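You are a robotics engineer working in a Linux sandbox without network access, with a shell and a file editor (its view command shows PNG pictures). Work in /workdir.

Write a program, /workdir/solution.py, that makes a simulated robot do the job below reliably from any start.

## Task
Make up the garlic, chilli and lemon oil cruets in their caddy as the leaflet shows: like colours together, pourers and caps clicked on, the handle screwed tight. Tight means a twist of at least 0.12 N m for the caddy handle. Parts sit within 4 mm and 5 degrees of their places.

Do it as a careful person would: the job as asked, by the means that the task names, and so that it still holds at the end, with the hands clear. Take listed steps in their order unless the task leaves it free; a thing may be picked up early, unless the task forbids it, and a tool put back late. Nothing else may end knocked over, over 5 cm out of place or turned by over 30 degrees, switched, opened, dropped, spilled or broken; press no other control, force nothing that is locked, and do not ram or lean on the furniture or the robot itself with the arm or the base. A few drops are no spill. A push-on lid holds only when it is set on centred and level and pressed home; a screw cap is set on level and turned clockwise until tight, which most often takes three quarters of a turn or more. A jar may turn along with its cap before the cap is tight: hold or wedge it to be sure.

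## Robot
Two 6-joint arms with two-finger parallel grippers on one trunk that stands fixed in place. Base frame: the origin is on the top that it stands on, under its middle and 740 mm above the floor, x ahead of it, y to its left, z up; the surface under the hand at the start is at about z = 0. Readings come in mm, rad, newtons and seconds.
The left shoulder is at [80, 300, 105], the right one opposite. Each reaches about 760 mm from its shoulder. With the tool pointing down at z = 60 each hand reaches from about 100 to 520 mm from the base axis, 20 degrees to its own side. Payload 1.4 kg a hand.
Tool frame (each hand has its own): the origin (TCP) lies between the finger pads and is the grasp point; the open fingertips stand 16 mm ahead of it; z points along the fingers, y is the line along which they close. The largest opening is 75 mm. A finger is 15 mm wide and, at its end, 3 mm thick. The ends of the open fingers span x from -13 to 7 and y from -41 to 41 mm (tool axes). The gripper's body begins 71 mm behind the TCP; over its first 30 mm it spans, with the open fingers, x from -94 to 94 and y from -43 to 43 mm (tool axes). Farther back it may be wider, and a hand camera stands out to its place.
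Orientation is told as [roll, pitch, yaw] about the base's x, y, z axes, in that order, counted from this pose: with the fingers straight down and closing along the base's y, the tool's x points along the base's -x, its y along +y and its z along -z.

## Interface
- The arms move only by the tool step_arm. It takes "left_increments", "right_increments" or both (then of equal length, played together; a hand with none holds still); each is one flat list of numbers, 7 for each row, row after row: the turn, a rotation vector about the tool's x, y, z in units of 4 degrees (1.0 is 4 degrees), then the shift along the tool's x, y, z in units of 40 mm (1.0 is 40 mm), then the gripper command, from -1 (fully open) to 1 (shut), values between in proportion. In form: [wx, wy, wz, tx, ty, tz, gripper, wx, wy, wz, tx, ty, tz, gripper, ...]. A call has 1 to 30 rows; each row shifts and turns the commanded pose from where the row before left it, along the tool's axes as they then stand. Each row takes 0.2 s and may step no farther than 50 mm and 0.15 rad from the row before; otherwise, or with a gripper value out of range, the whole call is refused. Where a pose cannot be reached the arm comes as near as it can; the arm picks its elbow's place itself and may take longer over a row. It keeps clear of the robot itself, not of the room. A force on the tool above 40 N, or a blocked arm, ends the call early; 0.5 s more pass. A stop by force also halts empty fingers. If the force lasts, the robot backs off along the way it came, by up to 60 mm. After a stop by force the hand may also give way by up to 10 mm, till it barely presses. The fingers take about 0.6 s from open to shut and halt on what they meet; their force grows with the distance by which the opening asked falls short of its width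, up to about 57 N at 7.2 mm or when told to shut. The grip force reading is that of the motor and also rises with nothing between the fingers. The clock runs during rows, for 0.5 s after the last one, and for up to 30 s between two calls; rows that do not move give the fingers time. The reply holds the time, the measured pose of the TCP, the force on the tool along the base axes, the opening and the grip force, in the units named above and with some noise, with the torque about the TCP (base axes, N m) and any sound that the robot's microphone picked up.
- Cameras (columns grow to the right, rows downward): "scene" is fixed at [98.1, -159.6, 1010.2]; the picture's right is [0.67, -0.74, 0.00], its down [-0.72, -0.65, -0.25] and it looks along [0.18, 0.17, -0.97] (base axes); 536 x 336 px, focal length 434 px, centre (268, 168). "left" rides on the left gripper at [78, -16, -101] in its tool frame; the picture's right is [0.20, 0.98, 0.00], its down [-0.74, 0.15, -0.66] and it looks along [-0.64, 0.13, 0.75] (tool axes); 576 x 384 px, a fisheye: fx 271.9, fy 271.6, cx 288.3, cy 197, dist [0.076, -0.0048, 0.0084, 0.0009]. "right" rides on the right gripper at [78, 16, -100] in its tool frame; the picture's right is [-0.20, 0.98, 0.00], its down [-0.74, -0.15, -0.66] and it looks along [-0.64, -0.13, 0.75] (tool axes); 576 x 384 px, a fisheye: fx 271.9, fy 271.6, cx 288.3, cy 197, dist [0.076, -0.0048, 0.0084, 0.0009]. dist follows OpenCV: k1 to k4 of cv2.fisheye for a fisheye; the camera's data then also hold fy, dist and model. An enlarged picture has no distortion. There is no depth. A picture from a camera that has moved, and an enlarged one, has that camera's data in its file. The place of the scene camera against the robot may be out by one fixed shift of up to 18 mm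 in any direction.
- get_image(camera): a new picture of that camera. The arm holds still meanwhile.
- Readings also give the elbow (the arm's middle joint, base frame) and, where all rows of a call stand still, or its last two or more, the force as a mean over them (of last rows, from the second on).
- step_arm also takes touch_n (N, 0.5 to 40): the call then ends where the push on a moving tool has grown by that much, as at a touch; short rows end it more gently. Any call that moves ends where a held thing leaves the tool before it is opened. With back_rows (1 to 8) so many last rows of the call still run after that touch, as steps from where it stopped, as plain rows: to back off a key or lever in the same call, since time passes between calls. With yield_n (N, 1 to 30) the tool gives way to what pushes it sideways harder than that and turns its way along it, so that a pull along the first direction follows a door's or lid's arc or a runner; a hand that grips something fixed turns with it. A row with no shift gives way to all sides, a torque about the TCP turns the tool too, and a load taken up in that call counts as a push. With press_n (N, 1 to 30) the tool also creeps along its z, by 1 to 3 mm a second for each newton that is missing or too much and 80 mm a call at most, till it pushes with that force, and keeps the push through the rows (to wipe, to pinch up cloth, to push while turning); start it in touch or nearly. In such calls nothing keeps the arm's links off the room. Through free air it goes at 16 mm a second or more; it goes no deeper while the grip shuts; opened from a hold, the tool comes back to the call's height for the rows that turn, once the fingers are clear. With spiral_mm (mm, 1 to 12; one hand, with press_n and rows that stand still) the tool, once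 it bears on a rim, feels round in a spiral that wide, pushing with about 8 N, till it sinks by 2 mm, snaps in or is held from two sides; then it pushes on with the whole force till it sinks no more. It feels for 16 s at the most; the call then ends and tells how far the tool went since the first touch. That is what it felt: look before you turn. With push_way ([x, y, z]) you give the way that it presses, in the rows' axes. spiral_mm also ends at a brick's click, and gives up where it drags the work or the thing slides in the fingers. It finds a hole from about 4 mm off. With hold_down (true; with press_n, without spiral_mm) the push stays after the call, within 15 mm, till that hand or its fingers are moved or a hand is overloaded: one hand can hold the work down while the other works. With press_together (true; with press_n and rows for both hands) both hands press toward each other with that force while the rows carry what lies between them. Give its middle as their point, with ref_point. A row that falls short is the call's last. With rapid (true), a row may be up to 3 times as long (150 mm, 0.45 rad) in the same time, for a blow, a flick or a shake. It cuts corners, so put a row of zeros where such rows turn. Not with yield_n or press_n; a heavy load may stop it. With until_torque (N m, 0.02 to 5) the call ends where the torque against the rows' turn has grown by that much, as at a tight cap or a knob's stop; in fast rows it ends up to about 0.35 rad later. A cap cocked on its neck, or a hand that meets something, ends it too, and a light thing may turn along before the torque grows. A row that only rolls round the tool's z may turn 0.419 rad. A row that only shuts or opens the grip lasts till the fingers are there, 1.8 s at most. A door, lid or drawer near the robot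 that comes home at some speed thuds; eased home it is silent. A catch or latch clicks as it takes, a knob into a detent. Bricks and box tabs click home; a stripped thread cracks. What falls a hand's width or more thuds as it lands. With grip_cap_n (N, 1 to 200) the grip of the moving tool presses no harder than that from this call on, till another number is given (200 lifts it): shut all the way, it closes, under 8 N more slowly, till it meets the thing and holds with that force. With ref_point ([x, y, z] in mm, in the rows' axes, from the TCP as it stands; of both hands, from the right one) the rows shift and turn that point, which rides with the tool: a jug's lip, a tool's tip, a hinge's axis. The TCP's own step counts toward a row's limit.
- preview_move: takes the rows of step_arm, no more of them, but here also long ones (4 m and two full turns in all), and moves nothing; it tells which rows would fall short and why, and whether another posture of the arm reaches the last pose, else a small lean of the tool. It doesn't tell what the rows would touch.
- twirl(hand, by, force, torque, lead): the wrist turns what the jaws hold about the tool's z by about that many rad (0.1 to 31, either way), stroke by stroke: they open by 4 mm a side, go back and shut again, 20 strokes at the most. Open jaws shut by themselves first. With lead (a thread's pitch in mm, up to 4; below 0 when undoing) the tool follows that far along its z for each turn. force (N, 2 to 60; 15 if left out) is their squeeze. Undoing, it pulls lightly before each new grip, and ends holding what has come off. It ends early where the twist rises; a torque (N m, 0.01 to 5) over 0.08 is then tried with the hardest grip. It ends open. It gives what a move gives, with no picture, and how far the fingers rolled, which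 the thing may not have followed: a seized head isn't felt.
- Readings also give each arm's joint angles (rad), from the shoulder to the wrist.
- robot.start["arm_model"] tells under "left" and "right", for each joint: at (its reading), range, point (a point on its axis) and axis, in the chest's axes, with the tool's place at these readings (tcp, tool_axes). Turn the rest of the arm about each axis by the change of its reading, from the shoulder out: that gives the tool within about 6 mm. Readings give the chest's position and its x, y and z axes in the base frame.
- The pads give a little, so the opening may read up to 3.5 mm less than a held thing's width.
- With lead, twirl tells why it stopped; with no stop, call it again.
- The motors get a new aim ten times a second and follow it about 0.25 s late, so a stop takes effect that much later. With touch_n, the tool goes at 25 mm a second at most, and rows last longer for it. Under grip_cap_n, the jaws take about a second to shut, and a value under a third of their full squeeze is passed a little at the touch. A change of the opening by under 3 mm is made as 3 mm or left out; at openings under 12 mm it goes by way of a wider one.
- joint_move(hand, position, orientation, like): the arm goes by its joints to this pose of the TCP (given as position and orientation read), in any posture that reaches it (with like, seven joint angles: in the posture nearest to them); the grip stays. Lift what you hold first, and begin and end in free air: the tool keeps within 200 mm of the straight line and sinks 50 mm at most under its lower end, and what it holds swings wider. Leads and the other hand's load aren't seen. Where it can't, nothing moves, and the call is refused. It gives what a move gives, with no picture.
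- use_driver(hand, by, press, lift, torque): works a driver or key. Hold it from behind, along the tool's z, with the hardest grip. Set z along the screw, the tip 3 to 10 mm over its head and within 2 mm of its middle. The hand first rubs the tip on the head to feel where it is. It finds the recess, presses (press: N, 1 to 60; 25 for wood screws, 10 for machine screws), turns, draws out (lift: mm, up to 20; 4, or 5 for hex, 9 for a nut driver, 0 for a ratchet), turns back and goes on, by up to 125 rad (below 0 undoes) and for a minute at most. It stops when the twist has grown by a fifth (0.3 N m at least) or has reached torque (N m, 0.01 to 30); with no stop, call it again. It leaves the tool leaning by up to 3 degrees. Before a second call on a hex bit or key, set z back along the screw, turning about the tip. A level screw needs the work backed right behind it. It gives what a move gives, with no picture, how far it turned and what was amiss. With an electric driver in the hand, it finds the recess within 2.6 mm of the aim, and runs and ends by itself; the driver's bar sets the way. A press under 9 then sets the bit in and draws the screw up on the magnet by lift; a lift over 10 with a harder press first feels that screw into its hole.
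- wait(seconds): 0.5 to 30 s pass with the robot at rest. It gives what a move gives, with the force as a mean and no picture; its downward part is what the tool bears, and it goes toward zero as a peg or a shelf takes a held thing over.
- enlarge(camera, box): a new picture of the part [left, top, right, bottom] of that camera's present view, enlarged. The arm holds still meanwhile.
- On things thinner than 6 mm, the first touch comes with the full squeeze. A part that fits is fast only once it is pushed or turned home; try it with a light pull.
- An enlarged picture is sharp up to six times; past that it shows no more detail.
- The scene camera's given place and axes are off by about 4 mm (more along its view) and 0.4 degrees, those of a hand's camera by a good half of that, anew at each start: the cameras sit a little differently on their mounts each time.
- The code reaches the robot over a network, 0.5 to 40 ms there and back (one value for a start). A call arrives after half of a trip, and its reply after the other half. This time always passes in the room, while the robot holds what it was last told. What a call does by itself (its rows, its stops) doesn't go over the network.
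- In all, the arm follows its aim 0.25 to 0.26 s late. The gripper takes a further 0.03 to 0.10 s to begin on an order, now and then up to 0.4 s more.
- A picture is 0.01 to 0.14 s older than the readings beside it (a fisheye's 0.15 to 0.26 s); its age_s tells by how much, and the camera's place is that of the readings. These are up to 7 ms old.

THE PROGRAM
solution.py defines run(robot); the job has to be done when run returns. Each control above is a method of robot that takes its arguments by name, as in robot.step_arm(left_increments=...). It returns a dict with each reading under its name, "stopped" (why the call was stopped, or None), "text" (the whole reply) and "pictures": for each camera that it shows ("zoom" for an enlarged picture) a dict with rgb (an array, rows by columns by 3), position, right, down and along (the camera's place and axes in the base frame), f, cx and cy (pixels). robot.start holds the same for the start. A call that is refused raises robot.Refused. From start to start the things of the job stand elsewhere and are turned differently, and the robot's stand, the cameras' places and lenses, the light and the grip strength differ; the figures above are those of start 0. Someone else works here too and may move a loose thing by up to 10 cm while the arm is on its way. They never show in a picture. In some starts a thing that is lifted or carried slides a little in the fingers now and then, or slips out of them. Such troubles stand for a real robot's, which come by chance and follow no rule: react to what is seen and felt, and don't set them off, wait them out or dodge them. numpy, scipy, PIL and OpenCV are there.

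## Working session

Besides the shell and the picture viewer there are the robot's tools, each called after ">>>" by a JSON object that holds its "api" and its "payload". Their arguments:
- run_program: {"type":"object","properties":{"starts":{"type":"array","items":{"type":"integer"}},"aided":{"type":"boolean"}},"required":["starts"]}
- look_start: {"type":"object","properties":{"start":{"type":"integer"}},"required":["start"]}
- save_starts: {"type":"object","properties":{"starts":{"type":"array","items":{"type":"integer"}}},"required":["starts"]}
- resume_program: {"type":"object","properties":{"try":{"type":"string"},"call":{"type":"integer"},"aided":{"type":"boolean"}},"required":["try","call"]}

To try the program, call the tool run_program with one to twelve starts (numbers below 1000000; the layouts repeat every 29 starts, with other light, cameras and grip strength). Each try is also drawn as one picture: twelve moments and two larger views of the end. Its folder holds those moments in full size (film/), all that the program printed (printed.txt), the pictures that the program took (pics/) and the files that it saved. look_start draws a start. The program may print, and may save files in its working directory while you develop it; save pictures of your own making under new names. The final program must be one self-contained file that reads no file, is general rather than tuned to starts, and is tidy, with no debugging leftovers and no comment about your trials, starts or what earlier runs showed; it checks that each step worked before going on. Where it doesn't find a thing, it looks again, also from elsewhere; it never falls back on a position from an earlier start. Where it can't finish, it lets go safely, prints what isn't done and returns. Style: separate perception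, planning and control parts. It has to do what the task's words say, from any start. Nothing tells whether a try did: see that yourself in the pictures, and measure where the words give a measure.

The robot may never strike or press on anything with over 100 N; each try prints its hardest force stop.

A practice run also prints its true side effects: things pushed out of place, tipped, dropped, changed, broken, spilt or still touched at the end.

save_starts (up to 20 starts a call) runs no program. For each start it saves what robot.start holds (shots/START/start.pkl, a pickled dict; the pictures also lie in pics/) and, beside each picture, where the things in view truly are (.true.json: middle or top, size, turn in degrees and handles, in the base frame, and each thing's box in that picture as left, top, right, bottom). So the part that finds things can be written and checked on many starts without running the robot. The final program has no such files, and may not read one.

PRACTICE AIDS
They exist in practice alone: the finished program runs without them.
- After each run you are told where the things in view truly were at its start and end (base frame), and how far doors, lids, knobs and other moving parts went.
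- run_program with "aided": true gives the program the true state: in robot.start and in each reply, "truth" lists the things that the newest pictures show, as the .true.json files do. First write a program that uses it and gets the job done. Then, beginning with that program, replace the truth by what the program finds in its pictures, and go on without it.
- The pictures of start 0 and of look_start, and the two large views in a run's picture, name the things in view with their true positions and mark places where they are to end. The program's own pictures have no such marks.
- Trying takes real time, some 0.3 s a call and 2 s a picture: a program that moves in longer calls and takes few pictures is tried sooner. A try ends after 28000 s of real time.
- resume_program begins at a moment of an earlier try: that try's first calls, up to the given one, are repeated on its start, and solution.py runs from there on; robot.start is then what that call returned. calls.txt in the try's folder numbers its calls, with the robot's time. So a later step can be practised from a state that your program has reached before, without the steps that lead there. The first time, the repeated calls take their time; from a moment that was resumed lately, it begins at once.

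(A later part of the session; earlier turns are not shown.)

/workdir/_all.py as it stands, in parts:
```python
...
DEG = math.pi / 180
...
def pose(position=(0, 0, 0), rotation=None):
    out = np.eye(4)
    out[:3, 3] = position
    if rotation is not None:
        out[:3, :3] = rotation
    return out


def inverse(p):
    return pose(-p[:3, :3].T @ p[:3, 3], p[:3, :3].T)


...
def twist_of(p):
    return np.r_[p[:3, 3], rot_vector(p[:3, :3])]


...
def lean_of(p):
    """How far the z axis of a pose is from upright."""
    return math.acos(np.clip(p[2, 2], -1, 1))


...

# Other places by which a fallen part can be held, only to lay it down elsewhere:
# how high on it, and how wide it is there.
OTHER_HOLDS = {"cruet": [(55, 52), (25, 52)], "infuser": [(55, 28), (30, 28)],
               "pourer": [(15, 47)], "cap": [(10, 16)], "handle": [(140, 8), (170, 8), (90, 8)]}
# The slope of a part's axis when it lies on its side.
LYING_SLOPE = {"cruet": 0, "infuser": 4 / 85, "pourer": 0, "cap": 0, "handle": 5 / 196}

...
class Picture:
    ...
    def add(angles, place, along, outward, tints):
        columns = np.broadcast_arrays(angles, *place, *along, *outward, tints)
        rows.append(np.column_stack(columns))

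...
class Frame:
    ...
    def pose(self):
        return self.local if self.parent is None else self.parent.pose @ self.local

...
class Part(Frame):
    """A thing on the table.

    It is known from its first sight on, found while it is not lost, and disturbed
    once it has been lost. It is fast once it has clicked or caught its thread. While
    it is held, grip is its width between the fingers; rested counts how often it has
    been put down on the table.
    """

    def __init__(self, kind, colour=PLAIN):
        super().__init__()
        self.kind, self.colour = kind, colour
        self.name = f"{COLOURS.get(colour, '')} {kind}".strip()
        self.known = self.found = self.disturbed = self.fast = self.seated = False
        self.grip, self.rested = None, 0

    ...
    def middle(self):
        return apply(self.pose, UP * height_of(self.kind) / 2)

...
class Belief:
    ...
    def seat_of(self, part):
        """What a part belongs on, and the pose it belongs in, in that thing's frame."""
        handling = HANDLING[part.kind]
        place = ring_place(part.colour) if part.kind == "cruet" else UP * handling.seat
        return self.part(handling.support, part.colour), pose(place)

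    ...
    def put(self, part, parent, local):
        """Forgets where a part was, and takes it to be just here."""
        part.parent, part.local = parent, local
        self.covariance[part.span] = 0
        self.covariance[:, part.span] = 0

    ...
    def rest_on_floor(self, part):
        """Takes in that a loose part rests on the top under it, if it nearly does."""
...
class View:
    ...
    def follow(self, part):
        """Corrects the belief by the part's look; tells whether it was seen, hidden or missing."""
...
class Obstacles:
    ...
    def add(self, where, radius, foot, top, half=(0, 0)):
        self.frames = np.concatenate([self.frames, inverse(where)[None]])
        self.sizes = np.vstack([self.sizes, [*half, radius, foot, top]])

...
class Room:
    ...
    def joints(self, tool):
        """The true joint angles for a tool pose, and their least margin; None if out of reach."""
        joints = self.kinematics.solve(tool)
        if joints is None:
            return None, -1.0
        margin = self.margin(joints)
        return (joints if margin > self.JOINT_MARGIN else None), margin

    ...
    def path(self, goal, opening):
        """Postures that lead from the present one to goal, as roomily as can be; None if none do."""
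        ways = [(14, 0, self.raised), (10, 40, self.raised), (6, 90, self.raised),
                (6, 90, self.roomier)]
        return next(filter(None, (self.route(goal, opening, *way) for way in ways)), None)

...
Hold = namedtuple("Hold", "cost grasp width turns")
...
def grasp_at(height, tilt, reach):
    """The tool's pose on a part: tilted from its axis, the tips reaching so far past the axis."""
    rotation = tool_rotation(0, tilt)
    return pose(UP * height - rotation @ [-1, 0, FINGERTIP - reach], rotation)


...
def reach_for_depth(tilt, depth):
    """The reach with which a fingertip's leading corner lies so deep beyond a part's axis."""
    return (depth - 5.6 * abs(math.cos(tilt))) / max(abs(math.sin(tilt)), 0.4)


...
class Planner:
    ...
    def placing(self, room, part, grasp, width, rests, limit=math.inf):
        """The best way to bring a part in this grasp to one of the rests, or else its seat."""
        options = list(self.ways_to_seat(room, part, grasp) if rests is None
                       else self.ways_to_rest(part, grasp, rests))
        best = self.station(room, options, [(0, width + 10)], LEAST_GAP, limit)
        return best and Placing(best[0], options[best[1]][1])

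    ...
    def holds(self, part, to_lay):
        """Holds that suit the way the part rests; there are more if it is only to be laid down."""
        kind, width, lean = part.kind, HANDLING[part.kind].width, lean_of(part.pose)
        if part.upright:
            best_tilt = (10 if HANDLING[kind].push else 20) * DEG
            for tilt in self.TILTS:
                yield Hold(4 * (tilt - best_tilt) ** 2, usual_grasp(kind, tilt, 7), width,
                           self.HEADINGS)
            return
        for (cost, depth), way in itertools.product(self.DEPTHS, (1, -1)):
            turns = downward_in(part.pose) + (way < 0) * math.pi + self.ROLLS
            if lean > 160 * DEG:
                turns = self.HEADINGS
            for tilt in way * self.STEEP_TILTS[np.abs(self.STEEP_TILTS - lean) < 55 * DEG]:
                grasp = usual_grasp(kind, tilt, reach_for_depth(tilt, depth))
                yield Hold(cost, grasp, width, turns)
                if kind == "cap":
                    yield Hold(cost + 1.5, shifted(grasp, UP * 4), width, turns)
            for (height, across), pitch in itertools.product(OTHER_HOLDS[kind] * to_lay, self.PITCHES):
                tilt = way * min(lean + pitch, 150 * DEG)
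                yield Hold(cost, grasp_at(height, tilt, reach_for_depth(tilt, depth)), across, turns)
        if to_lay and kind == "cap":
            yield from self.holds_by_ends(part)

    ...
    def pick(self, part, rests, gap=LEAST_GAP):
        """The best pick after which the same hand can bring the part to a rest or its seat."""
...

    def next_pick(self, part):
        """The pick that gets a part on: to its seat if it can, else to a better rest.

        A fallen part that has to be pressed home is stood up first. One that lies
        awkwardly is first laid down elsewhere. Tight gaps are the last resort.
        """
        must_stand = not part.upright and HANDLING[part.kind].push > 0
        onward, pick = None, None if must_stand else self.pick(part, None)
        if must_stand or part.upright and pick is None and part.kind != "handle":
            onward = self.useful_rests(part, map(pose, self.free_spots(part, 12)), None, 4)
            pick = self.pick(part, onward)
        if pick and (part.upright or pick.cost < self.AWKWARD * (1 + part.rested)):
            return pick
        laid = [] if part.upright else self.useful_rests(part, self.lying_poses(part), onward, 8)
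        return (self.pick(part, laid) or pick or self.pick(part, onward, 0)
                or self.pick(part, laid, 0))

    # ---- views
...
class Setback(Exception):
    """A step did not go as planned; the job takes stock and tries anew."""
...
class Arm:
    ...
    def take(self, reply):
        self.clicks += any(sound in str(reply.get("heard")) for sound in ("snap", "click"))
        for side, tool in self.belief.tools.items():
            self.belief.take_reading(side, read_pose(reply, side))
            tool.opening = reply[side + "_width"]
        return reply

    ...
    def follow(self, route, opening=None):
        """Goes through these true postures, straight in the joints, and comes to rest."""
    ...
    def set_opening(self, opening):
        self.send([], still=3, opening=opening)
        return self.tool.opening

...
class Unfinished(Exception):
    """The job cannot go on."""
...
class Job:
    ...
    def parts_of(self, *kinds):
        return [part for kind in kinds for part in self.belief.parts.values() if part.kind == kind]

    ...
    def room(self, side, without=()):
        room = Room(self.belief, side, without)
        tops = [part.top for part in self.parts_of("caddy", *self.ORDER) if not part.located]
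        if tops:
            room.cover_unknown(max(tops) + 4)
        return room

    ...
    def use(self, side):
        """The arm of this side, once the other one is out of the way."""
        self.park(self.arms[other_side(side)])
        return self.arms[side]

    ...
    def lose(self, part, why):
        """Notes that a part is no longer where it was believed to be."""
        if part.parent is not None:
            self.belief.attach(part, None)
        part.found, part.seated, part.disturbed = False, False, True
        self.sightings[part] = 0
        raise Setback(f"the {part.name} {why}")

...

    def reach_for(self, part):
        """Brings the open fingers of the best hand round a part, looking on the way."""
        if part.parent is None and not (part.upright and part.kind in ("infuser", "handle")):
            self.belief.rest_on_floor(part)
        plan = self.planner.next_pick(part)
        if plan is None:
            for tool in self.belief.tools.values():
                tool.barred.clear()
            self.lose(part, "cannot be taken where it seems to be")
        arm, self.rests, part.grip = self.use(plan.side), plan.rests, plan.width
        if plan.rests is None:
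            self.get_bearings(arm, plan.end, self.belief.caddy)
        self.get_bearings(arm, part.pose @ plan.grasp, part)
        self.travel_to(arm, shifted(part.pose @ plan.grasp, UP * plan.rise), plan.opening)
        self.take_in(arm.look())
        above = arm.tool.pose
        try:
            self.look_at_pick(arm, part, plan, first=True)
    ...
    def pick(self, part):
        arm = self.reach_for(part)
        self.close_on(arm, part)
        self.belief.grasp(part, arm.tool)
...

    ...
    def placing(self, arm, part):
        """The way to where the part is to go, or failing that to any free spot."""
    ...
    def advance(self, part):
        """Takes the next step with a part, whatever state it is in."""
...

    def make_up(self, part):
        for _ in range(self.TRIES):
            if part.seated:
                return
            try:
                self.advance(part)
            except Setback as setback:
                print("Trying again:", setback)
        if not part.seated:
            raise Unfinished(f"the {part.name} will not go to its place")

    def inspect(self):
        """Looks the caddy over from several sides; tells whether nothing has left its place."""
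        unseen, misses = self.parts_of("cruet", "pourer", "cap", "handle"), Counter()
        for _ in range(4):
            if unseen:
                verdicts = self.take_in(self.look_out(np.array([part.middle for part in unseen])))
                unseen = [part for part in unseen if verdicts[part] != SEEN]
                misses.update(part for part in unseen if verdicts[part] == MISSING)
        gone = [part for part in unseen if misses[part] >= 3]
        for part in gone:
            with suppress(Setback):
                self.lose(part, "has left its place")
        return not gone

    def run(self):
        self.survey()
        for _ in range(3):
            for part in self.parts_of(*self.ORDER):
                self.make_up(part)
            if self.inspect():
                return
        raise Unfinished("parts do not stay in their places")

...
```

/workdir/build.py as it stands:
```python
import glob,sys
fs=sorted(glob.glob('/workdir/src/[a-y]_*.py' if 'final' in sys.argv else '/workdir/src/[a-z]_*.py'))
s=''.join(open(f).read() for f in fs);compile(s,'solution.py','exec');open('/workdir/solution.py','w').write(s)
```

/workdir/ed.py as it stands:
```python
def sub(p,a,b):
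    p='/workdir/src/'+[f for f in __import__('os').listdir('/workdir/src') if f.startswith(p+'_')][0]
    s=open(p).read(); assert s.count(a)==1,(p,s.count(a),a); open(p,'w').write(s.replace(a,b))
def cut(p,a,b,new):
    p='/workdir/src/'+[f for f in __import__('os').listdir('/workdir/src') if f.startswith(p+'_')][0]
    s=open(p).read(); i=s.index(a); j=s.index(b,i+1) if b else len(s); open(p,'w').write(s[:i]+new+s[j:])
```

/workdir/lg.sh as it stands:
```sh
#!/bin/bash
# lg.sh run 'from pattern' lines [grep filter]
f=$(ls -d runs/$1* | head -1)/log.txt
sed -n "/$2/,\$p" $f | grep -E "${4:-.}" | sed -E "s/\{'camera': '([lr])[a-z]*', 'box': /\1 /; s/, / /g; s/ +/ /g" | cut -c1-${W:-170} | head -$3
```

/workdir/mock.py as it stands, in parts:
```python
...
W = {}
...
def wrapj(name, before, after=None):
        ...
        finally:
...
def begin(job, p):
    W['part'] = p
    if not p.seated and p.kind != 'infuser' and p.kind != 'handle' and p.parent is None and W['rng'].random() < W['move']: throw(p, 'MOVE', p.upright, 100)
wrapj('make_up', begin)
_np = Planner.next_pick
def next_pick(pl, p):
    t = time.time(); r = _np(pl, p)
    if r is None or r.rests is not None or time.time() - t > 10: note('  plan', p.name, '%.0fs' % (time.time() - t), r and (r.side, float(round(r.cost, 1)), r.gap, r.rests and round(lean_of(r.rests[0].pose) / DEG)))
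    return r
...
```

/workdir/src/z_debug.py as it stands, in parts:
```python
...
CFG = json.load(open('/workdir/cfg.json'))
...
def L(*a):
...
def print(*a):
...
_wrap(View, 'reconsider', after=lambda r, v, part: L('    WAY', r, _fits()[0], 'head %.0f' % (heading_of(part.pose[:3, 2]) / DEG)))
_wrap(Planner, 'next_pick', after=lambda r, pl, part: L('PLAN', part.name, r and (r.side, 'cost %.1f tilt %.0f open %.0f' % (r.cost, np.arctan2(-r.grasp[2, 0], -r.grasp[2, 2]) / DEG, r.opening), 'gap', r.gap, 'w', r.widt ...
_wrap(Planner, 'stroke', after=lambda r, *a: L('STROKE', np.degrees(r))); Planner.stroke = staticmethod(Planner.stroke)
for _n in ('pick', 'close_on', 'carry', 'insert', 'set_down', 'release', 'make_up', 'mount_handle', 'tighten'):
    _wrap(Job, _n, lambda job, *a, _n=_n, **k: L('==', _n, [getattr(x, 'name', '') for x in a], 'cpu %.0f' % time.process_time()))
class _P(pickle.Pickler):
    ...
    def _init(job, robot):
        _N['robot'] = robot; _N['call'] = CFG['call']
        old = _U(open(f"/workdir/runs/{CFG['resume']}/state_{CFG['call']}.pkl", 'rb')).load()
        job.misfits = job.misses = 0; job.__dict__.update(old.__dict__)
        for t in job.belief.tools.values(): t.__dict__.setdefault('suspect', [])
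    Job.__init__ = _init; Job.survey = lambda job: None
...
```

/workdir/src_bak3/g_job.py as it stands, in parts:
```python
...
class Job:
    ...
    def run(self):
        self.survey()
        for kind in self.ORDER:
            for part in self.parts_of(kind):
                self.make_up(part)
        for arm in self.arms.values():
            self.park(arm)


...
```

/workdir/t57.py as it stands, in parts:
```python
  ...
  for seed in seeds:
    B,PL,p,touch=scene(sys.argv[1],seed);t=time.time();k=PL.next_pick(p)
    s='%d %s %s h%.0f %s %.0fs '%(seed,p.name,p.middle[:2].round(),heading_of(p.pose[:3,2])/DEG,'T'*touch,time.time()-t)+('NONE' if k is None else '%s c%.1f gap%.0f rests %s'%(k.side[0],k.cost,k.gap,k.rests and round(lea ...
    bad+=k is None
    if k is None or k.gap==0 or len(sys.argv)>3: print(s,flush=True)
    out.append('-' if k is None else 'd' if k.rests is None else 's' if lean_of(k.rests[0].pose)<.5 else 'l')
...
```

```bash
cd /workdir && pkill -f t57.py; python3 - <<'E'
from ed import *
cut('a','# Other places by which a fallen part can be held','# The slope of a part','''# Other places by which a fallen part can be held, only to lay it down elsewhere:
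# the cost of holding it there, how high on it that is, and how wide it is there.
OTHER_HOLDS = {"cruet": [(0, 55, 52), (0.3, 25, 52), (2.5, 101.5, 44)],
               "infuser": [(0, 55, 28), (0, 30, 28)], "pourer": [(0, 15, 47)], "cap": [(0, 10, 16)],
               "handle": [(0, 140, 8), (0, 170, 8), (0, 90, 8)]}
''')
sub('e','''            for (height, across), pitch in itertools.product(OTHER_HOLDS[kind] * to_lay, self.PITCHES):
                tilt = way * min(lean + pitch, 150 * DEG)
                yield Hold(cost, grasp_at(height, tilt, reach_for_depth(tilt, depth)), across, turns)
''','''            for (extra, height, across), pitch in itertools.product(OTHER_HOLDS[kind] * to_lay,
                                                                    self.PITCHES):
                tilt = way * min(lean + pitch, 150 * DEG)
                grasp = grasp_at(height, tilt, reach_for_depth(tilt, depth))
                yield Hold(cost + extra, grasp, across, turns)
''')
sub('e','''    def next_pick(self, part):''','''    def next_pick(self, part, urgent):''')
sub('e','''        awkwardly is first laid down elsewhere. Tight gaps are the last resort.
''','''        awkwardly is first laid down elsewhere. Tight gaps do only if it is urgent.
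''')
sub('e','''        return (self.pick(part, laid) or pick or self.pick(part, onward, 0)
                or self.pick(part, laid, 0))
''','''        pick = self.pick(part, laid) or pick
        if pick is None and urgent:
            return self.pick(part, onward, 0) or self.pick(part, laid, 0)
        return pick
''')
sub('g','''        plan = self.planner.next_pick(part)
        if plan is None:
            for tool in self.belief.tools.values():
                tool.barred.clear()
            self.lose(part, "cannot be taken where it seems to be")
        arm, self.rests''','''        plan = self.plan_pick(part)
        arm, self.rests''')
sub('g','''    def reach_for(self, part):
        """Brings the open fingers of the best hand round a part, looking on the way."""
        if part.parent is None and not (part.upright and part.kind in ("infuser", "handle")):
            self.belief.rest_on_floor(part)
''','''    def plan_pick(self, part):
        """A part that is hard to get at waits till the others of its kind are out of the way."""
        if part.parent is None and not (part.upright and part.kind in ("infuser", "handle")):
            self.belief.rest_on_floor(part)
        urgent = all(other is part or other.seated or other.waits
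                     for other in self.parts_of(part.kind))
        plan = self.planner.next_pick(part, urgent)
        if plan is None and not urgent:
            part.waits = True
            raise Setback(f"the {part.name} is hemmed in")
        if plan is None:
            for tool in self.belief.tools.values():
                tool.barred.clear()
            self.lose(part, "cannot be taken where it seems to be")
        return plan

    def reach_for(self, part):
        """Brings the open fingers of the best hand round a part, looking on the way."""
''')
cut('g','    def make_up(self, part):','    def inspect(self):','''    def make_up(self, kind):
        """Brings all parts of a kind to their places."""
        tries = Counter()
        while left := [part for part in self.parts_of(kind) if not part.seated]:
            part = min(left, key=lambda part: part.waits)
            tries[part] += 1
            if tries[part] > self.TRIES:
                raise Unfinished(f"the {part.name} will not go to its place")
            try:
                self.advance(part)
            except Setback as setback:
                print("Trying again:", setback)

''')
sub('g','''            for part in self.parts_of(*self.ORDER):
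                self.make_up(part)
''','''            for kind in self.ORDER:
                self.make_up(kind)
''')
sub('c','''    been put down on the table.
''','''    been put down on the table. It waits if the others of its kind are to go first.
''')
sub('c','''self.known = self.found = self.disturbed = self.fast = self.seated = False''','''self.known = self.found = self.disturbed = self.fast = self.seated = self.waits = False''')
sub('z','''after=lambda r, pl, part: L('PLAN',''','''after=lambda r, pl, part, u: L('PLAN',''')
sub('z','''[getattr(x, 'name', '') for x in a]''','''[getattr(x, 'name', x if isinstance(x, str) else '') for x in a]''')
sub('z','''        for t in job.belief.tools.values(): t.__dict__.setdefault('suspect', [])''','''        for t in job.belief.parts.values(): t.__dict__.setdefault('waits', False)''')
s=open('t57.py').read()
s=s.replace("t=time.time();k=PL.next_pick(p)","""t=time.time();rest=[q for q in B.parts.values() if q.kind==p.kind and q is not p and q.parent is None];k=PL.next_pick(p,not rest)
    if k is None and rest:
        for q in rest: B.put(q,*B.seat_of(q))
        k=PL.next_pick(p,True);touch=touch+2""").replace("'T'*touch","['','T','W','TW'][touch]").replace("if k is None or k.gap==0 or","if k is None or k.gap==0 or touch>1 or")
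open('t57.py','w').write(s)
s=open('mock.py').read()
s=s.replace("def next_pick(pl, p):\n    t = time.time(); r = _np(pl, p)","def next_pick(pl, p, u):\n    t = time.time(); r = _np(pl, p, u)")
s=s.replace("    W['part'] = p\n    if not p.seated and","    W['part'] = p\n    if p in W.setdefault('begun', set()): return\n    W['begun'].add(p)\n    if not p.seated and").replace("wrapj('make_up', begin)","wrapj('advance', begin)")
open('mock.py','w').write(s)
E
export OMP_NUM_THREADS=1; (timeout 560 python3 t57.py infuser "[7,8,12,13,14,15,27]" > /tmp/b.log 2>&1 &) ;  timeout 560 python3 t57.py cruet "[11,16,23,42,49,58,60,62]"; cat /tmp/b.log
```

```text
11 white cruet [261. 372.] h-167 TW 24s l c0.5 gap3 rests 90
16 red cruet [276. 381.] h23 TW 20s l c2.3 gap3 rests 90
23 white cruet [230. 317.] h-28 TW 8s l c1.8 gap3 rests None
42 white cruet [279. 387.] h4 TW 17s l c1.2 gap3 rests 90
cruet bad 0 of 8 Counter({'l': 7, 'd': 1})
7 yellow infuser [294. -49.] h8 T 24s r c16.4 gap0 rests 87
8 yellow infuser [340.   1.] h32 T 33s l c7.1 gap0 rests None
12 red infuser [373.  63.] h-145 TW 51s r c12.9 gap0 rests 87
```

```bash
cd /workdir && python3 t58.py infuser "[7,8,12,13,14,27]"; sleep 100; cat /tmp/b.log
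```

```text
7 yellow infuser [294. -49.] h8 T 24s r c16.4 gap0 rests 87
8 yellow infuser [340.   1.] h32 T 33s l c7.1 gap0 rests None
12 red infuser [373.  63.] h-145 TW 51s r c12.9 gap0 rests 87
13 yellow infuser [372.  82.] h17 T 18s r c14.3 gap0 rests 87
14 white infuser [338. -14.] h-0 TW 49s r c7.1 gap3 rests 87
15 yellow infuser [369.  48.] h-23 T 16s r c12.5 gap0 rests 87
```

View /workdir/m.png

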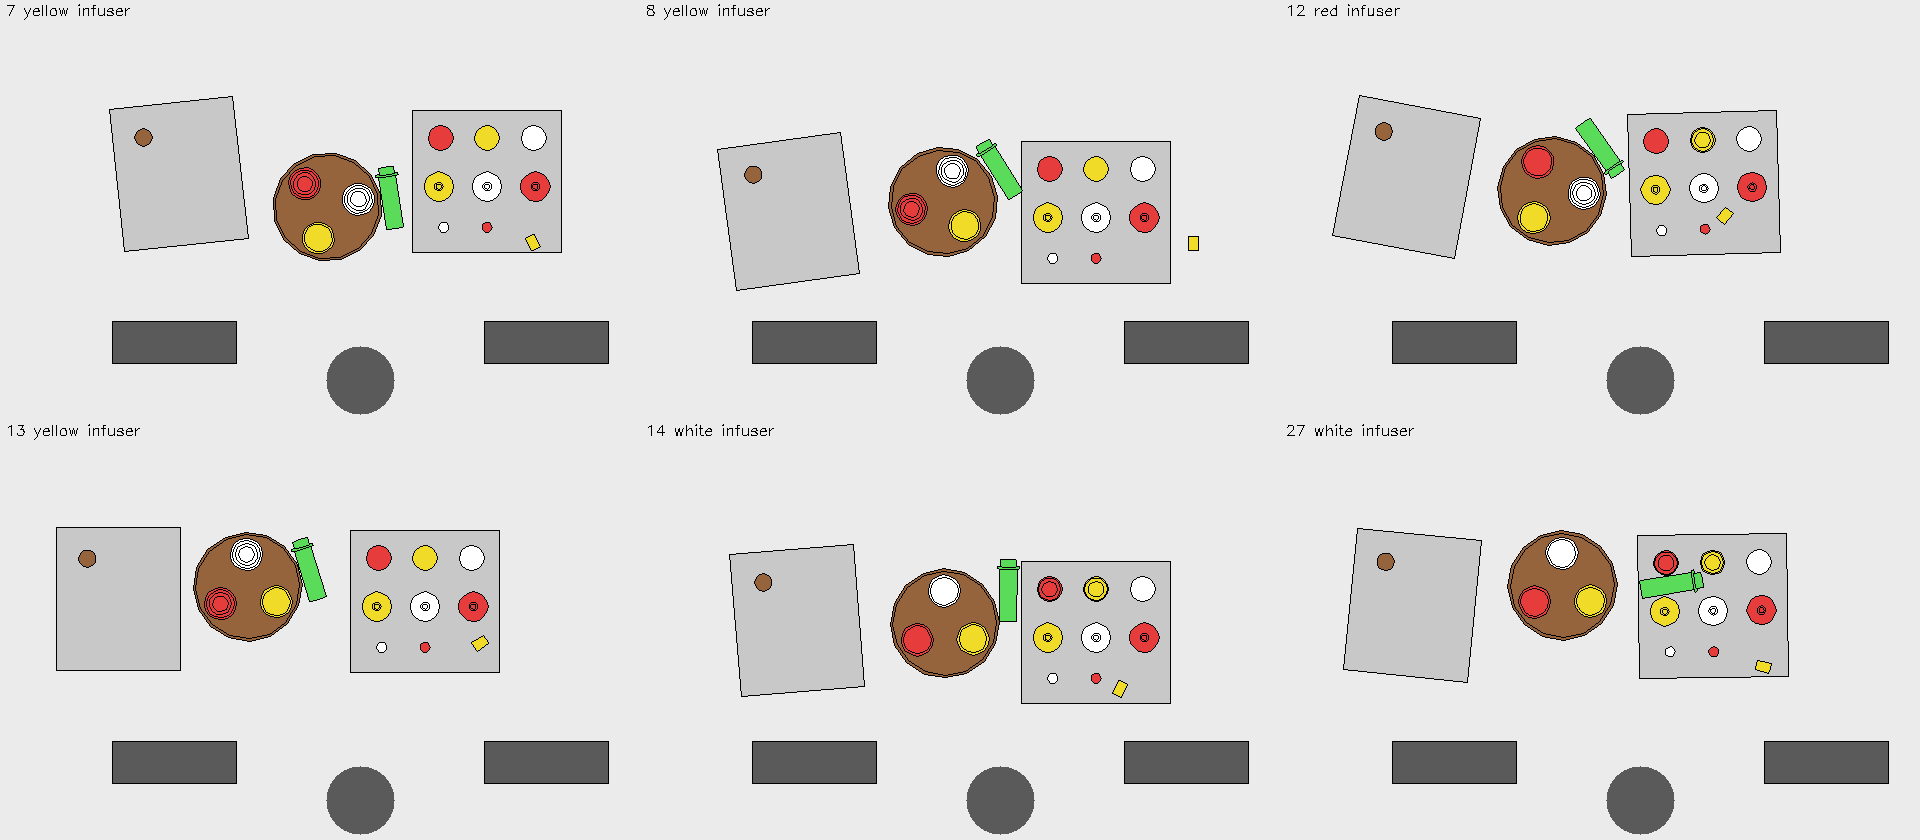

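```bash
cd /workdir && pkill -f t57.py; python3 - <<'E'
from ed import *
cut('a','OTHER_HOLDS = {','# The slope of a part','''OTHER_HOLDS = {
    "cruet": [(0, 55, 52), (0.3, 25, 52), (2.5, 101.5, 44)],
    "infuser": [(0, 55, 28), (0, 30, 28), (1, 10, 28), (1.5, 96, 25)],
    "pourer": [(0, 15, 47)],
    "cap": [(0, 10, 16)],
    "handle": [(0, 140, 8), (0, 170, 8), (0, 90, 8)],
}
''')
E
export OMP_NUM_THREADS=1; (timeout 560 python3 t57.py infuser "[7,8,12]" v > /tmp/b.log 2>&1 &) ;  timeout 560 python3 t57.py infuser "[13,14,15,27]" v; cat /tmp/b.log
```

```text
13 yellow infuser [372.  82.] h17 T 20s r c6.9 gap3 rests 87
14 white infuser [338. -14.] h-0 TW 55s l c6.6 gap3 rests 87
15 yellow infuser [369.  48.] h-23 T 15s r c5.5 gap3 rests 87
27 white infuser [347. -51.] h-81 TW 67s l c11.8 gap0 rests 87
infuser bad 0 of 4 Counter({'l': 4})
7 yellow infuser [294. -49.] h8 T 26s r c7.2 gap3 rests 87
8 yellow infuser [340.   1.] h32 T 32s l c7.1 gap0 rests None
12 red infuser [373.  63.] h-145 T 23s r c8.3 gap3 rests 87
infuser bad 0 of 3 Counter({'l': 2, 'd': 1})
```

```bash
cd /workdir && cat > exp.py <<'E'
_mu = Job.make_up
def _only(job, kind):
    if kind not in CFG.get('kinds', Job.ORDER): raise Unfinished('test ends')
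    _mu(job, kind)
Job.make_up = _only
E
cp exp.py exp_only.py; echo '{"resume":"035_start243","call":75,"kinds":["cruet"]}' > cfg.json; python3 build.py; sed -n 74,77p runs/035_start243/calls.txt | cut -c1-150
```

```text
74 120.8 s step_arm
75 123.0 s step_arm
76 127.8 s step_arm
77 127.8 s get_image
```

>>> {"api": "resume_program", "payload": {"try": "runs/035_start243", "call": 75}}

```text
start 243: the program ran to its end; ended at 333 s after 97 calls; force stops 0; side effects: none; picture: runs/036_start243/film.png
truly, at the start (base frame, mm): cruet caddy middle [325.0, 150.0, 15.0], turned -88.0 degrees; garlic oil cruet middle [247.0, 335.0, 62.0], turned -95.0 degrees; garlic infuser middle [390.0, -180.0, 54.0], turned -90.0 degrees; chilli oil cruet middle [358.0, 325.0, 62.0], turned -95.0 degrees; chilli infuser middle [390.0, -30.0, 54.0], turned -90.0 degrees; lemon oil cruet middle [277.0, 430.0, 62.0], turned -95.0 degrees; lemon infuser middle [390.0, -105.0, 54.0], turned -90.0 degrees; white pourer middle [312.0, -105.0, 33.0], turned -90.0 degrees; white spout cap middle [246.0, -35.0, 15.0], turned -90.0 degrees; red pourer middle [312.0, -183.0, 33.0], turned -90.0 degrees; red spout cap middle [246.0, -105.0, 15.0], turned -90.0 degrees; yellow pourer middle [312.0, -27.0, 33.0], turned -90.0 degrees; yellow spout cap middle [237.0, -144.0, 12.0], turned -52.0 degrees; caddy handle middle [382.0, 421.0, 114.0], turned -95.0 degrees; cruet tray middle [313.0, 377.0, 13.0], turned -95.0 degrees; pourer tray middle [320.0, -105.0, 13.0], turned -90.0 degrees
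truly, at the end (base frame, mm): cruet caddy middle [326.0, 150.0, 15.0], turned -88.0 degrees; garlic oil cruet middle [378.0, 152.0, 72.0], turned -168.0 degrees; garlic infuser middle [390.0, -180.0, 54.0], turned -90.0 degrees; chilli oil cruet middle [299.0, 194.0, 72.0], turned -104.0 degrees; chilli infuser middle [390.0, -30.0, 54.0], turned -90.0 degrees; lemon oil cruet middle [301.0, 104.0, 72.0], turned -168.0 degrees; lemon infuser middle [390.0, -105.0, 54.0], turned -90.0 degrees; white pourer middle [312.0, -105.0, 33.0], turned -90.0 degrees; white spout cap middle [246.0, -35.0, 15.0], turned -90.0 degrees; red pourer middle [312.0, -183.0, 33.0], turned -90.0 degrees; red spout cap middle [246.0, -105.0, 15.0], turned -90.0 degrees; yellow pourer middle [312.0, -27.0, 33.0], turned -90.0 degrees; yellow spout cap middle [237.0, -144.0, 12.0], turned -52.0 degrees; caddy handle middle [382.0, 421.0, 114.0], turned -95.0 degrees; cruet tray middle [313.0, 377.0, 13.0], turned -95.0 degrees; dishcloth middle [114.0, -603.0, 13.0], its own corners [[255.0, -570.0, 1.0], [194.0, -715.0, 1.0], [-2.0, -598.0, 1.0], [50.0, -442.0, 1.0]], 41% lying open
Stopped, since test ends. Not done: white infuser, red infuser, yellow infuser, white pourer, red pourer, yellow pourer, white cap, red cap, yellow cap, handle
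calls 172 pics 27 cpu 82 MB 490
```

```bash
cd /workdir; W=170 ./lg.sh 036_start243 'PLAN red' 60 '^==|PLAN|PRINT|red cruet|REL' | head -50
```

```text
PLAN red cruet ('left' 'cost 5.2 tilt 90 open 60' 'gap' 3.0 'w' 44 (8 'lean 90'))
 REACH left red cruet 2.6
 red cruet seen m0.70 t0.5 s5 v0.94 b1.1; m0.71 t0.5 s0 v0.94 b5.2; d [-1.27 2.16 0.93] at [ 92.5 184.8 26. ] lean 90.2 
 red cruet seen m0.73 t0.5 s0 v0.95 b0.2; d [-0.01 -0.04 -0.13] at [ 92.7 184.8 26. ] lean 90.3 
 red cruet seen m0.73 t0.5 s0 v0.95 b1.4; d [-0.26 0.05 -0.27] at [ 92.7 184.8 26. ] lean 90.3 
 red cruet seen m0.72 t0.5 s0 v0.95 b1.3; d [-0.17 0.36 -0.16] at [ 92.6 184.8 26. ] lean 90.3 
== close_on ['' 'red cruet'] cpu 63
== carry ['red cruet'] cpu 63
 red cruet seen m0.75 t0.6 s1 v0.92 b0.5; d [-0.01 -0.22 -0.37] at [152.4 88.2 73.2] lean 88.8 
== set_down ['' 'red cruet' ''] cpu 64
 red cruet seen m0.68 t0.6 s7 v0.95 b3.8; m0.74 t0.6 s3 v0.95 b6.6; d [ 1.1 8.72 -0.33] at [150.7 93.5 26. ] lean 90.0 
== pick ['red cruet'] cpu 64
PLAN red cruet ('left' 'cost 0.5 tilt 65 open 68' 'gap' 3.0 'w' 52 None)
 REACH left red cruet 2.1
 red cruet seen m0.75 t0.6 s2 v1.00 b1.5; d [-0.8 1.91 -0.01] at [150.2 94.7 26. ] lean 90.1 
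 red cruet seen m0.71 t0.6 s1 v1.00 b0.2; d [0.05 0.14 0. ] at [150.9 95.2 26. ] lean 90.1 
 red cruet seen m0.72 t0.6 s1 v1.00 b1.3; d [-0.69 0.47 -0.33] at [150.9 95.2 26. ] lean 90.1 
 red cruet seen m0.74 t0.6 s1 v0.98 b1.1; d [-0.47 0.02 -0.22] at [150.9 95.2 26. ] lean 90.1 
== close_on ['' 'red cruet'] cpu 74
== carry ['red cruet'] cpu 74
 red cruet seen m0.72 t0.4 s0 v0.90 b0.4; d [ 0.04 -0.11 -0.21] at [269.6 193.7 99.4] lean 2.4 
== insert ['' 'red cruet'] cpu 76
 red cruet seen m0.75 t0.5 s0 v0.90 b0.2; d [0.03 0.01 0.07] at [274.4 194. 92.6] lean 0.9 
 REL red cruet off [-0.9 -0.16 20.93] lean 0.8 sig [0.56 0.22 0.2 ] true 
 red cruet seen m0.74 t0.5 s0 v0.90 b0.2; d [ 0.02 -0.01 0.02] at [274.4 194. 92.6] lean 1.0 
 REL red cruet off [-0.82 -0.22 20.9 ] lean 0.8 sig [0.49 0.18 0.17] true 
== release ['' 'red cruet'] cpu 77
 red cruet seen m0.86 t0.9 s0 v0.92 b1.6; d [ 0.24 -0.51 0.18] at [274.4 193.6 71.9] lean 0.2 
 REL red cruet off [ 0.23 -0.29 0.2 ] lean 0.2 sig [0.56 0.27 0.21] true 
== pick ['yellow cruet'] cpu 77
PLAN yellow cruet ('left' 'cost 0.0 tilt 20 open 68' 'gap' 3.0 'w' 52 None)
== close_on ['' 'yellow cruet'] cpu 78
== carry ['yellow cruet'] cpu 78
 red cruet seen m0.68 t0.5 s1 v0.95 b0.4; m0.67 t0.5 s0 v0.95 b5.0; d [ 0.24 -0.13 0.1 ] at [274.8 193.1 72. ] lean 0.1 
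== insert ['' 'yellow cruet'] cpu 80
 REL yellow cruet off [ 0.4 0.24 22.8 ] lean 0.5 sig [0.36 0.31 0.35] true 
 REL yellow cruet off [-0.68 -0.21 20.73] lean 0.4 sig [0.32 0.27 0.31] true 
== release ['' 'yellow cruet'] cpu 81
 REL yellow cruet off [-0.13 -0.14 0.19] lean 0.2 sig [0.38 0.34 0.42] true 
PRINT #169 Stopped since test ends. Not done: white infuser red infuser yellow infuser white pourer red pourer yellow pourer white cap red cap yellow cap handle
PRINT #172 calls 172 pics 27 cpu 82 MB 490
```

View /workdir/runs/036_start243/film.png

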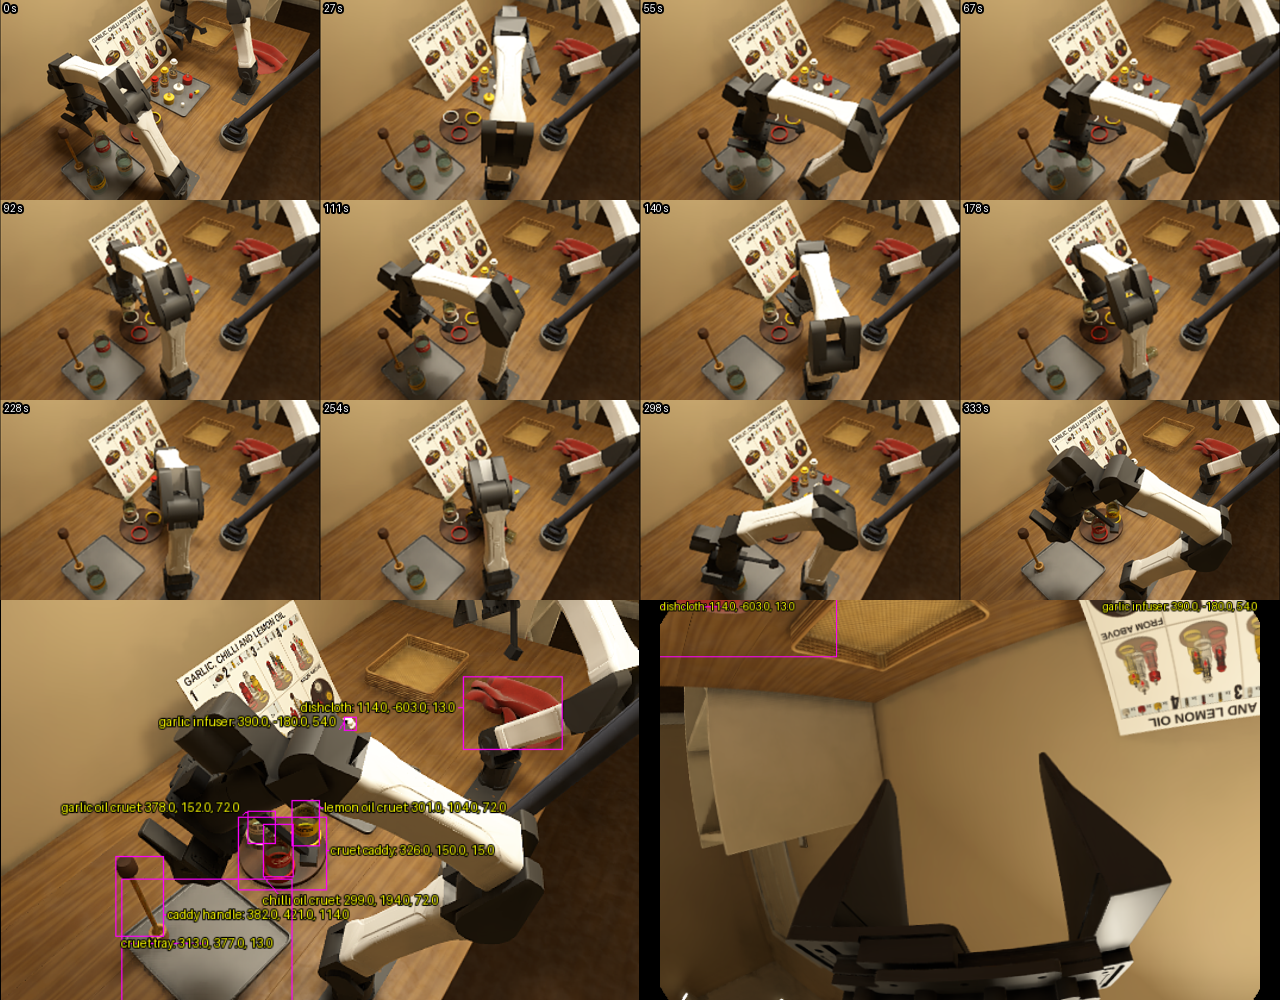

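```bash
cd /workdir && cat > exp_drop.py <<'E'
# practice harness: lets parts fall on the way, to exercise the recovery
_DROPPED = set(); _carry = Job.carry
def _drop_carry(job, part):
    if part.name in _DROPPED or not any(k in part.name for k in CFG.get('drops', [])): return _carry(job, part)
    _DROPPED.add(part.name); arm = job.use(part.parent.side)
    rng = np.random.default_rng(int(abs(part.middle[0]) * 1000) + CFG.get('seed', 0))
    goal = job.room(arm.side).joints(job.placing(arm, part).way[-1])[0]
    route = job.room(arm.side).path(goal, arm.tool.opening); got = []
    arm.trace = lambda readings, **k: got.extend(readings) or 'x'
    with suppress(Setback): arm.follow(route)
    del arm.trace
    n = max(2, int(len(got) * rng.uniform(*CFG.get('share', [0.15, 0.85])))); asked = arm.asked
    poses = [arm.tool.reading, *got[:n]]; flat = []
    for i, (a, b) in enumerate(zip(poses[:-1], poses[1:])):
        t = twist_of(inverse(a) @ b); o = min(75, part.grip + 20) if i >= n - 2 else asked
        flat += [round(float(v), 5) for v in (*t[3:] / (4 * DEG), *t[:3] / 40, 1 - 2 * o / 75)]
    for i in range(0, len(flat), 210): arm.take(arm.robot.step_arm(**{arm.side + '_increments': flat[i:i + 210]}))
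    L('DROP', part.name, 'from', part.pose[:3, 3].round(), 'lean %.0f' % (lean_of(part.pose) / DEG))
    arm.set_opening(asked)
    raise Setback('test drop of the ' + part.name)
Job.carry = _drop_carry
E
cat exp_only.py exp_drop.py > exp.py; echo '{"drops":["cruet","infuser"],"kinds":["cruet","infuser"]}' > cfg.json; python3 build.py
```

```text
(no output)
```

>>> {"api": "run_program", "payload": {"starts": [16,17,18,19], "aided": true}}

```text
start 16: the program ran to its end; ended at 534 s after 87 calls; force stops 0; side effects: none; picture: runs/037_start16/film.png
truly, at the start (base frame, mm): cruet caddy middle [228.0, 148.0, 15.0], turned 81.0 degrees; garlic oil cruet middle [216.0, 322.0, 62.0], turned -89.0 degrees; garlic infuser middle [340.0, -180.0, 54.0], turned -90.0 degrees; chilli oil cruet middle [328.0, 324.0, 62.0], turned -89.0 degrees; chilli infuser middle [340.0, -30.0, 54.0], turned -90.0 degrees; lemon oil cruet middle [236.0, 421.0, 62.0], turned -89.0 degrees; lemon infuser middle [340.0, -105.0, 54.0], turned -90.0 degrees; white pourer middle [262.0, -105.0, 33.0], turned -90.0 degrees; white spout cap middle [196.0, -35.0, 15.0], turned -90.0 degrees; red pourer middle [262.0, -183.0, 33.0], turned -90.0 degrees; red spout cap middle [196.0, -105.0, 15.0], turned -90.0 degrees; yellow pourer middle [262.0, -27.0, 33.0], turned -90.0 degrees; yellow spout cap middle [198.0, -241.0, 7.0], turned -92.0 degrees; caddy handle middle [341.0, 423.0, 114.0], turned -89.0 degrees; cruet tray middle [277.0, 372.0, 13.0], turned -89.0 degrees; leaflet middle [538.0, -121.0, 133.0], turned -86.0 degrees
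truly, at the end (base frame, mm): cruet caddy middle [228.0, 148.0, 15.0], turned 81.0 degrees; garlic oil cruet middle [186.0, 161.0, 53.0], turned 137.0 degrees; garlic infuser middle [340.0, -180.0, 54.0], turned -90.0 degrees; chilli oil cruet middle [328.0, 324.0, 62.0], turned -89.0 degrees; chilli infuser middle [340.0, -30.0, 54.0], turned -90.0 degrees; lemon oil cruet middle [236.0, 421.0, 62.0], turned -89.0 degrees; lemon infuser middle [340.0, -105.0, 54.0], turned -90.0 degrees; white pourer middle [262.0, -105.0, 33.0], turned -90.0 degrees; white spout cap middle [196.0, -35.0, 15.0], turned -90.0 degrees; red pourer middle [262.0, -183.0, 33.0], turned -90.0 degrees; red spout cap middle [196.0, -105.0, 15.0], turned -90.0 degrees; yellow pourer middle [262.0, -27.0, 33.0], turned -90.0 degrees; yellow spout cap middle [198.0, -241.0, 7.0], turned -92.0 degrees; caddy handle middle [341.0, 423.0, 114.0], turned -89.0 degrees; cruet tray middle [277.0, 372.0, 13.0], turned -89.0 degrees; basket middle [370.0, -605.0, 20.0], turned -90.0 degrees
Trying again: test drop of the white cruet
Trying again: the white cruet slipped out of the fingers
Stopped, since not found: white cruet. Not done: white cruet, red cruet, yellow cruet, white infuser, red infuser, yellow infuser, white pourer, red pourer, yellow pourer, white cap, red cap, yellow cap, handle
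calls 87 pics 31 cpu 339 MB 660

start 17: the program ran to its end; ended at 1040 s after 159 calls; force stops 0; side effects: none; picture: runs/037_start17/film.png
truly, at the start (base frame, mm): cruet caddy middle [325.0, 140.0, 15.0], turned -101.0 degrees; garlic oil cruet middle [257.0, 331.0, 62.0], turned -93.0 degrees; garlic infuser middle [388.0, -185.0, 54.0], turned -90.0 degrees; chilli oil cruet middle [369.0, 326.0, 62.0], turned -93.0 degrees; chilli infuser middle [388.0, -35.0, 54.0], turned -90.0 degrees; lemon oil cruet middle [284.0, 428.0, 62.0], turned -93.0 degrees; lemon infuser middle [388.0, -110.0, 54.0], turned -90.0 degrees; white pourer middle [310.0, -110.0, 33.0], turned -90.0 degrees; white spout cap middle [244.0, -40.0, 15.0], turned -90.0 degrees; red pourer middle [310.0, -188.0, 33.0], turned -90.0 degrees; red spout cap middle [244.0, -110.0, 15.0], turned -90.0 degrees; yellow pourer middle [310.0, -32.0, 33.0], turned -90.0 degrees; yellow spout cap middle [258.0, -215.0, 11.0], turned 99.0 degrees; caddy handle middle [389.0, 423.0, 114.0], turned -93.0 degrees; cruet tray middle [321.0, 376.0, 13.0], turned -93.0 degrees; pourer tray middle [318.0, -110.0, 13.0], turned -90.0 degrees
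truly, at the end (base frame, mm): cruet caddy middle [325.0, 140.0, 15.0], turned -101.0 degrees; garlic oil cruet middle [325.0, 242.0, 62.0], turned -123.0 degrees; garlic infuser middle [388.0, -185.0, 54.0], turned -90.0 degrees; chilli oil cruet middle [369.0, 326.0, 62.0], turned -93.0 degrees; chilli infuser middle [388.0, -35.0, 54.0], turned -90.0 degrees; lemon oil cruet middle [284.0, 428.0, 62.0], turned -93.0 degrees; lemon infuser middle [388.0, -110.0, 54.0], turned -90.0 degrees; white pourer middle [310.0, -110.0, 33.0], turned -90.0 degrees; white spout cap middle [244.0, -40.0, 15.0], turned -90.0 degrees; red pourer middle [310.0, -188.0, 33.0], turned -90.0 degrees; red spout cap middle [244.0, -110.0, 15.0], turned -90.0 degrees; yellow pourer middle [310.0, -32.0, 33.0], turned -90.0 degrees; yellow spout cap middle [258.0, -215.0, 11.0], turned 99.0 degrees; caddy handle middle [389.0, 423.0, 114.0], turned -93.0 degrees; cruet tray middle [321.0, 376.0, 13.0], turned -93.0 degrees; dishcloth middle [114.0, -603.0, 13.0], its own corners [[255.0, -570.0, 1.0], [194.0, -715.0, 1.0], [-2.0, -598.0, 1.0], [50.0, -442.0, 1.0]], 41% lying open
Trying again: test drop of the white cruet
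Trying again: the white cruet slipped out of the fingers
Trying again: the white cruet is not where it was
Stopped, since not found: white cruet. Not done: white cruet, red cruet, yellow cruet, white infuser, red infuser, yellow infuser, white pourer, red pourer, yellow pourer, white cap, red cap, yellow cap, handle
calls 159 pics 61 cpu 625 MB 734

start 18: the program ran to its end; ended at 835 s after 331 calls; force stops 0; side effects: none; picture: runs/037_start18/film.png
truly, at the start (base frame, mm): cruet caddy middle [269.0, 35.0, 15.0], turned -174.0 degrees; garlic oil cruet middle [293.0, 223.0, 62.0], turned -80.0 degrees; garlic infuser middle [390.0, -280.0, 54.0], turned -90.0 degrees; chilli oil cruet middle [404.0, 241.0, 62.0], turned -80.0 degrees; chilli infuser middle [390.0, -130.0, 54.0], turned -90.0 degrees; lemon oil cruet middle [299.0, 323.0, 62.0], turned -80.0 degrees; lemon infuser middle [390.0, -205.0, 54.0], turned -90.0 degrees; white pourer middle [312.0, -205.0, 33.0], turned -90.0 degrees; white spout cap middle [246.0, -135.0, 15.0], turned -90.0 degrees; red pourer middle [312.0, -283.0, 33.0], turned -90.0 degrees; red spout cap middle [246.0, -205.0, 15.0], turned -90.0 degrees; yellow pourer middle [312.0, -127.0, 33.0], turned -90.0 degrees; yellow spout cap middle [246.0, -275.0, 15.0], turned -90.0 degrees; caddy handle middle [402.0, 340.0, 114.0], turned -80.0 degrees; pourer tray middle [320.0, -205.0, 13.0], turned -90.0 degrees; leaflet middle [601.0, -182.0, 133.0], turned -87.0 degrees
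truly, at the end (base frame, mm): cruet caddy middle [267.0, 39.0, 15.0], turned -175.0 degrees; garlic oil cruet middle [271.0, -13.0, 72.0], turned -58.0 degrees; garlic infuser middle [272.0, -12.0, 94.0], turned -41.0 degrees; chilli oil cruet middle [310.0, 68.0, 72.0], turned -104.0 degrees; chilli infuser middle [424.0, -95.0, 26.0], turned 102.0 degrees; lemon oil cruet middle [221.0, 60.0, 72.0], turned -15.0 degrees; lemon infuser middle [390.0, -205.0, 54.0], turned -90.0 degrees; white pourer middle [312.0, -205.0, 33.0], turned -90.0 degrees; white spout cap middle [246.0, -135.0, 15.0], turned -90.0 degrees; red pourer middle [312.0, -283.0, 33.0], turned -90.0 degrees; red spout cap middle [246.0, -205.0, 15.0], turned -90.0 degrees; yellow pourer middle [312.0, -127.0, 33.0], turned -90.0 degrees; yellow spout cap middle [246.0, -275.0, 15.0], turned -90.0 degrees; caddy handle middle [402.0, 340.0, 114.0], turned -80.0 degrees; cruet tray middle [347.0, 280.0, 13.0], turned -80.0 degrees; pourer tray middle [320.0, -205.0, 13.0], turned -90.0 degrees
Trying again: test drop of the white cruet
Trying again: the white cruet slipped out of the fingers
Trying again: test drop of the red cruet
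Trying again: the red cruet slipped out of the fingers
Trying again: test drop of the yellow cruet
Trying again: the yellow cruet slipped out of the fingers
Trying again: test drop of the white infuser
Trying again: the white infuser slipped out of the fingers
Trying again: test drop of the red infuser
Trying again: the red infuser slipped out of the fingers
Stopped, since not found: red infuser. Not done: red infuser, yellow infuser, white pourer, red pourer, yellow pourer, white cap, red cap, yellow cap, handle
calls 331 pics 99 cpu 332 MB 565

start 19: the program ran to its end; ended at 517 s after 137 calls; force stops 0; side effects: none; picture: runs/037_start19/film.png
truly, at the start (base frame, mm): cruet caddy middle [346.0, 151.0, 15.0], turned 101.0 degrees; garlic oil cruet middle [255.0, 340.0, 62.0], turned -92.0 degrees; garlic infuser middle [387.0, -177.0, 54.0], turned -91.0 degrees; chilli oil cruet middle [367.0, 337.0, 62.0], turned -91.0 degrees; chilli infuser middle [389.0, -27.0, 54.0], turned -91.0 degrees; lemon oil cruet middle [280.0, 438.0, 62.0], turned -92.0 degrees; lemon infuser middle [388.0, -102.0, 54.0], turned -91.0 degrees; white pourer middle [310.0, -101.0, 33.0], turned -91.0 degrees; white spout cap middle [245.0, -30.0, 15.0], turned -91.0 degrees; red pourer middle [309.0, -179.0, 33.0], turned -91.0 degrees; red spout cap middle [244.0, -100.0, 15.0], turned -91.0 degrees; yellow pourer middle [311.0, -23.0, 33.0], turned -91.0 degrees; yellow spout cap middle [259.0, -183.0, 12.0], turned 19.0 degrees; caddy handle middle [385.0, 434.0, 114.0], turned -92.0 degrees; cruet tray middle [318.0, 386.0, 13.0], turned -92.0 degrees; pourer tray middle [318.0, -101.0, 13.0], turned -91.0 degrees
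truly, at the end (base frame, mm): cruet caddy middle [346.0, 151.0, 15.0], turned 101.0 degrees; garlic oil cruet middle [295.0, 141.0, 72.0], turned -141.0 degrees; garlic infuser middle [387.0, -177.0, 54.0], turned -91.0 degrees; chilli oil cruet middle [719.0, 309.0, 26.0], turned -178.0 degrees; chilli infuser middle [389.0, -27.0, 54.0], turned -91.0 degrees; lemon oil cruet middle [280.0, 438.0, 62.0], turned -92.0 degrees; lemon infuser middle [388.0, -102.0, 54.0], turned -91.0 degrees; white pourer middle [310.0, -101.0, 33.0], turned -91.0 degrees; white spout cap middle [245.0, -30.0, 15.0], turned -91.0 degrees; red pourer middle [309.0, -179.0, 33.0], turned -91.0 degrees; red spout cap middle [244.0, -100.0, 15.0], turned -91.0 degrees; yellow pourer middle [311.0, -23.0, 33.0], turned -91.0 degrees; yellow spout cap middle [259.0, -183.0, 12.0], turned 19.0 degrees; caddy handle middle [385.0, 434.0, 114.0], turned -92.0 degrees; cruet tray middle [318.0, 386.0, 13.0], turned -92.0 degrees; dishcloth middle [114.0, -603.0, 13.0], its own corners [[255.0, -570.0, 1.0], [194.0, -715.0, 1.0], [-2.0, -598.0, 1.0], [50.0, -442.0, 1.0]], 41% lying open
Trying again: test drop of the white cruet
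Trying again: the white cruet slipped out of the fingers
Trying again: test drop of the red cruet
Trying again: the red cruet slipped out of the fingers
Stopped, since not found: red cruet. Not done: red cruet, yellow cruet, white infuser, red infuser, yellow infuser, white pourer, red pourer, yellow pourer, white cap, red cap, yellow cap, handle
calls 137 pics 46 cpu 264 MB 541
```

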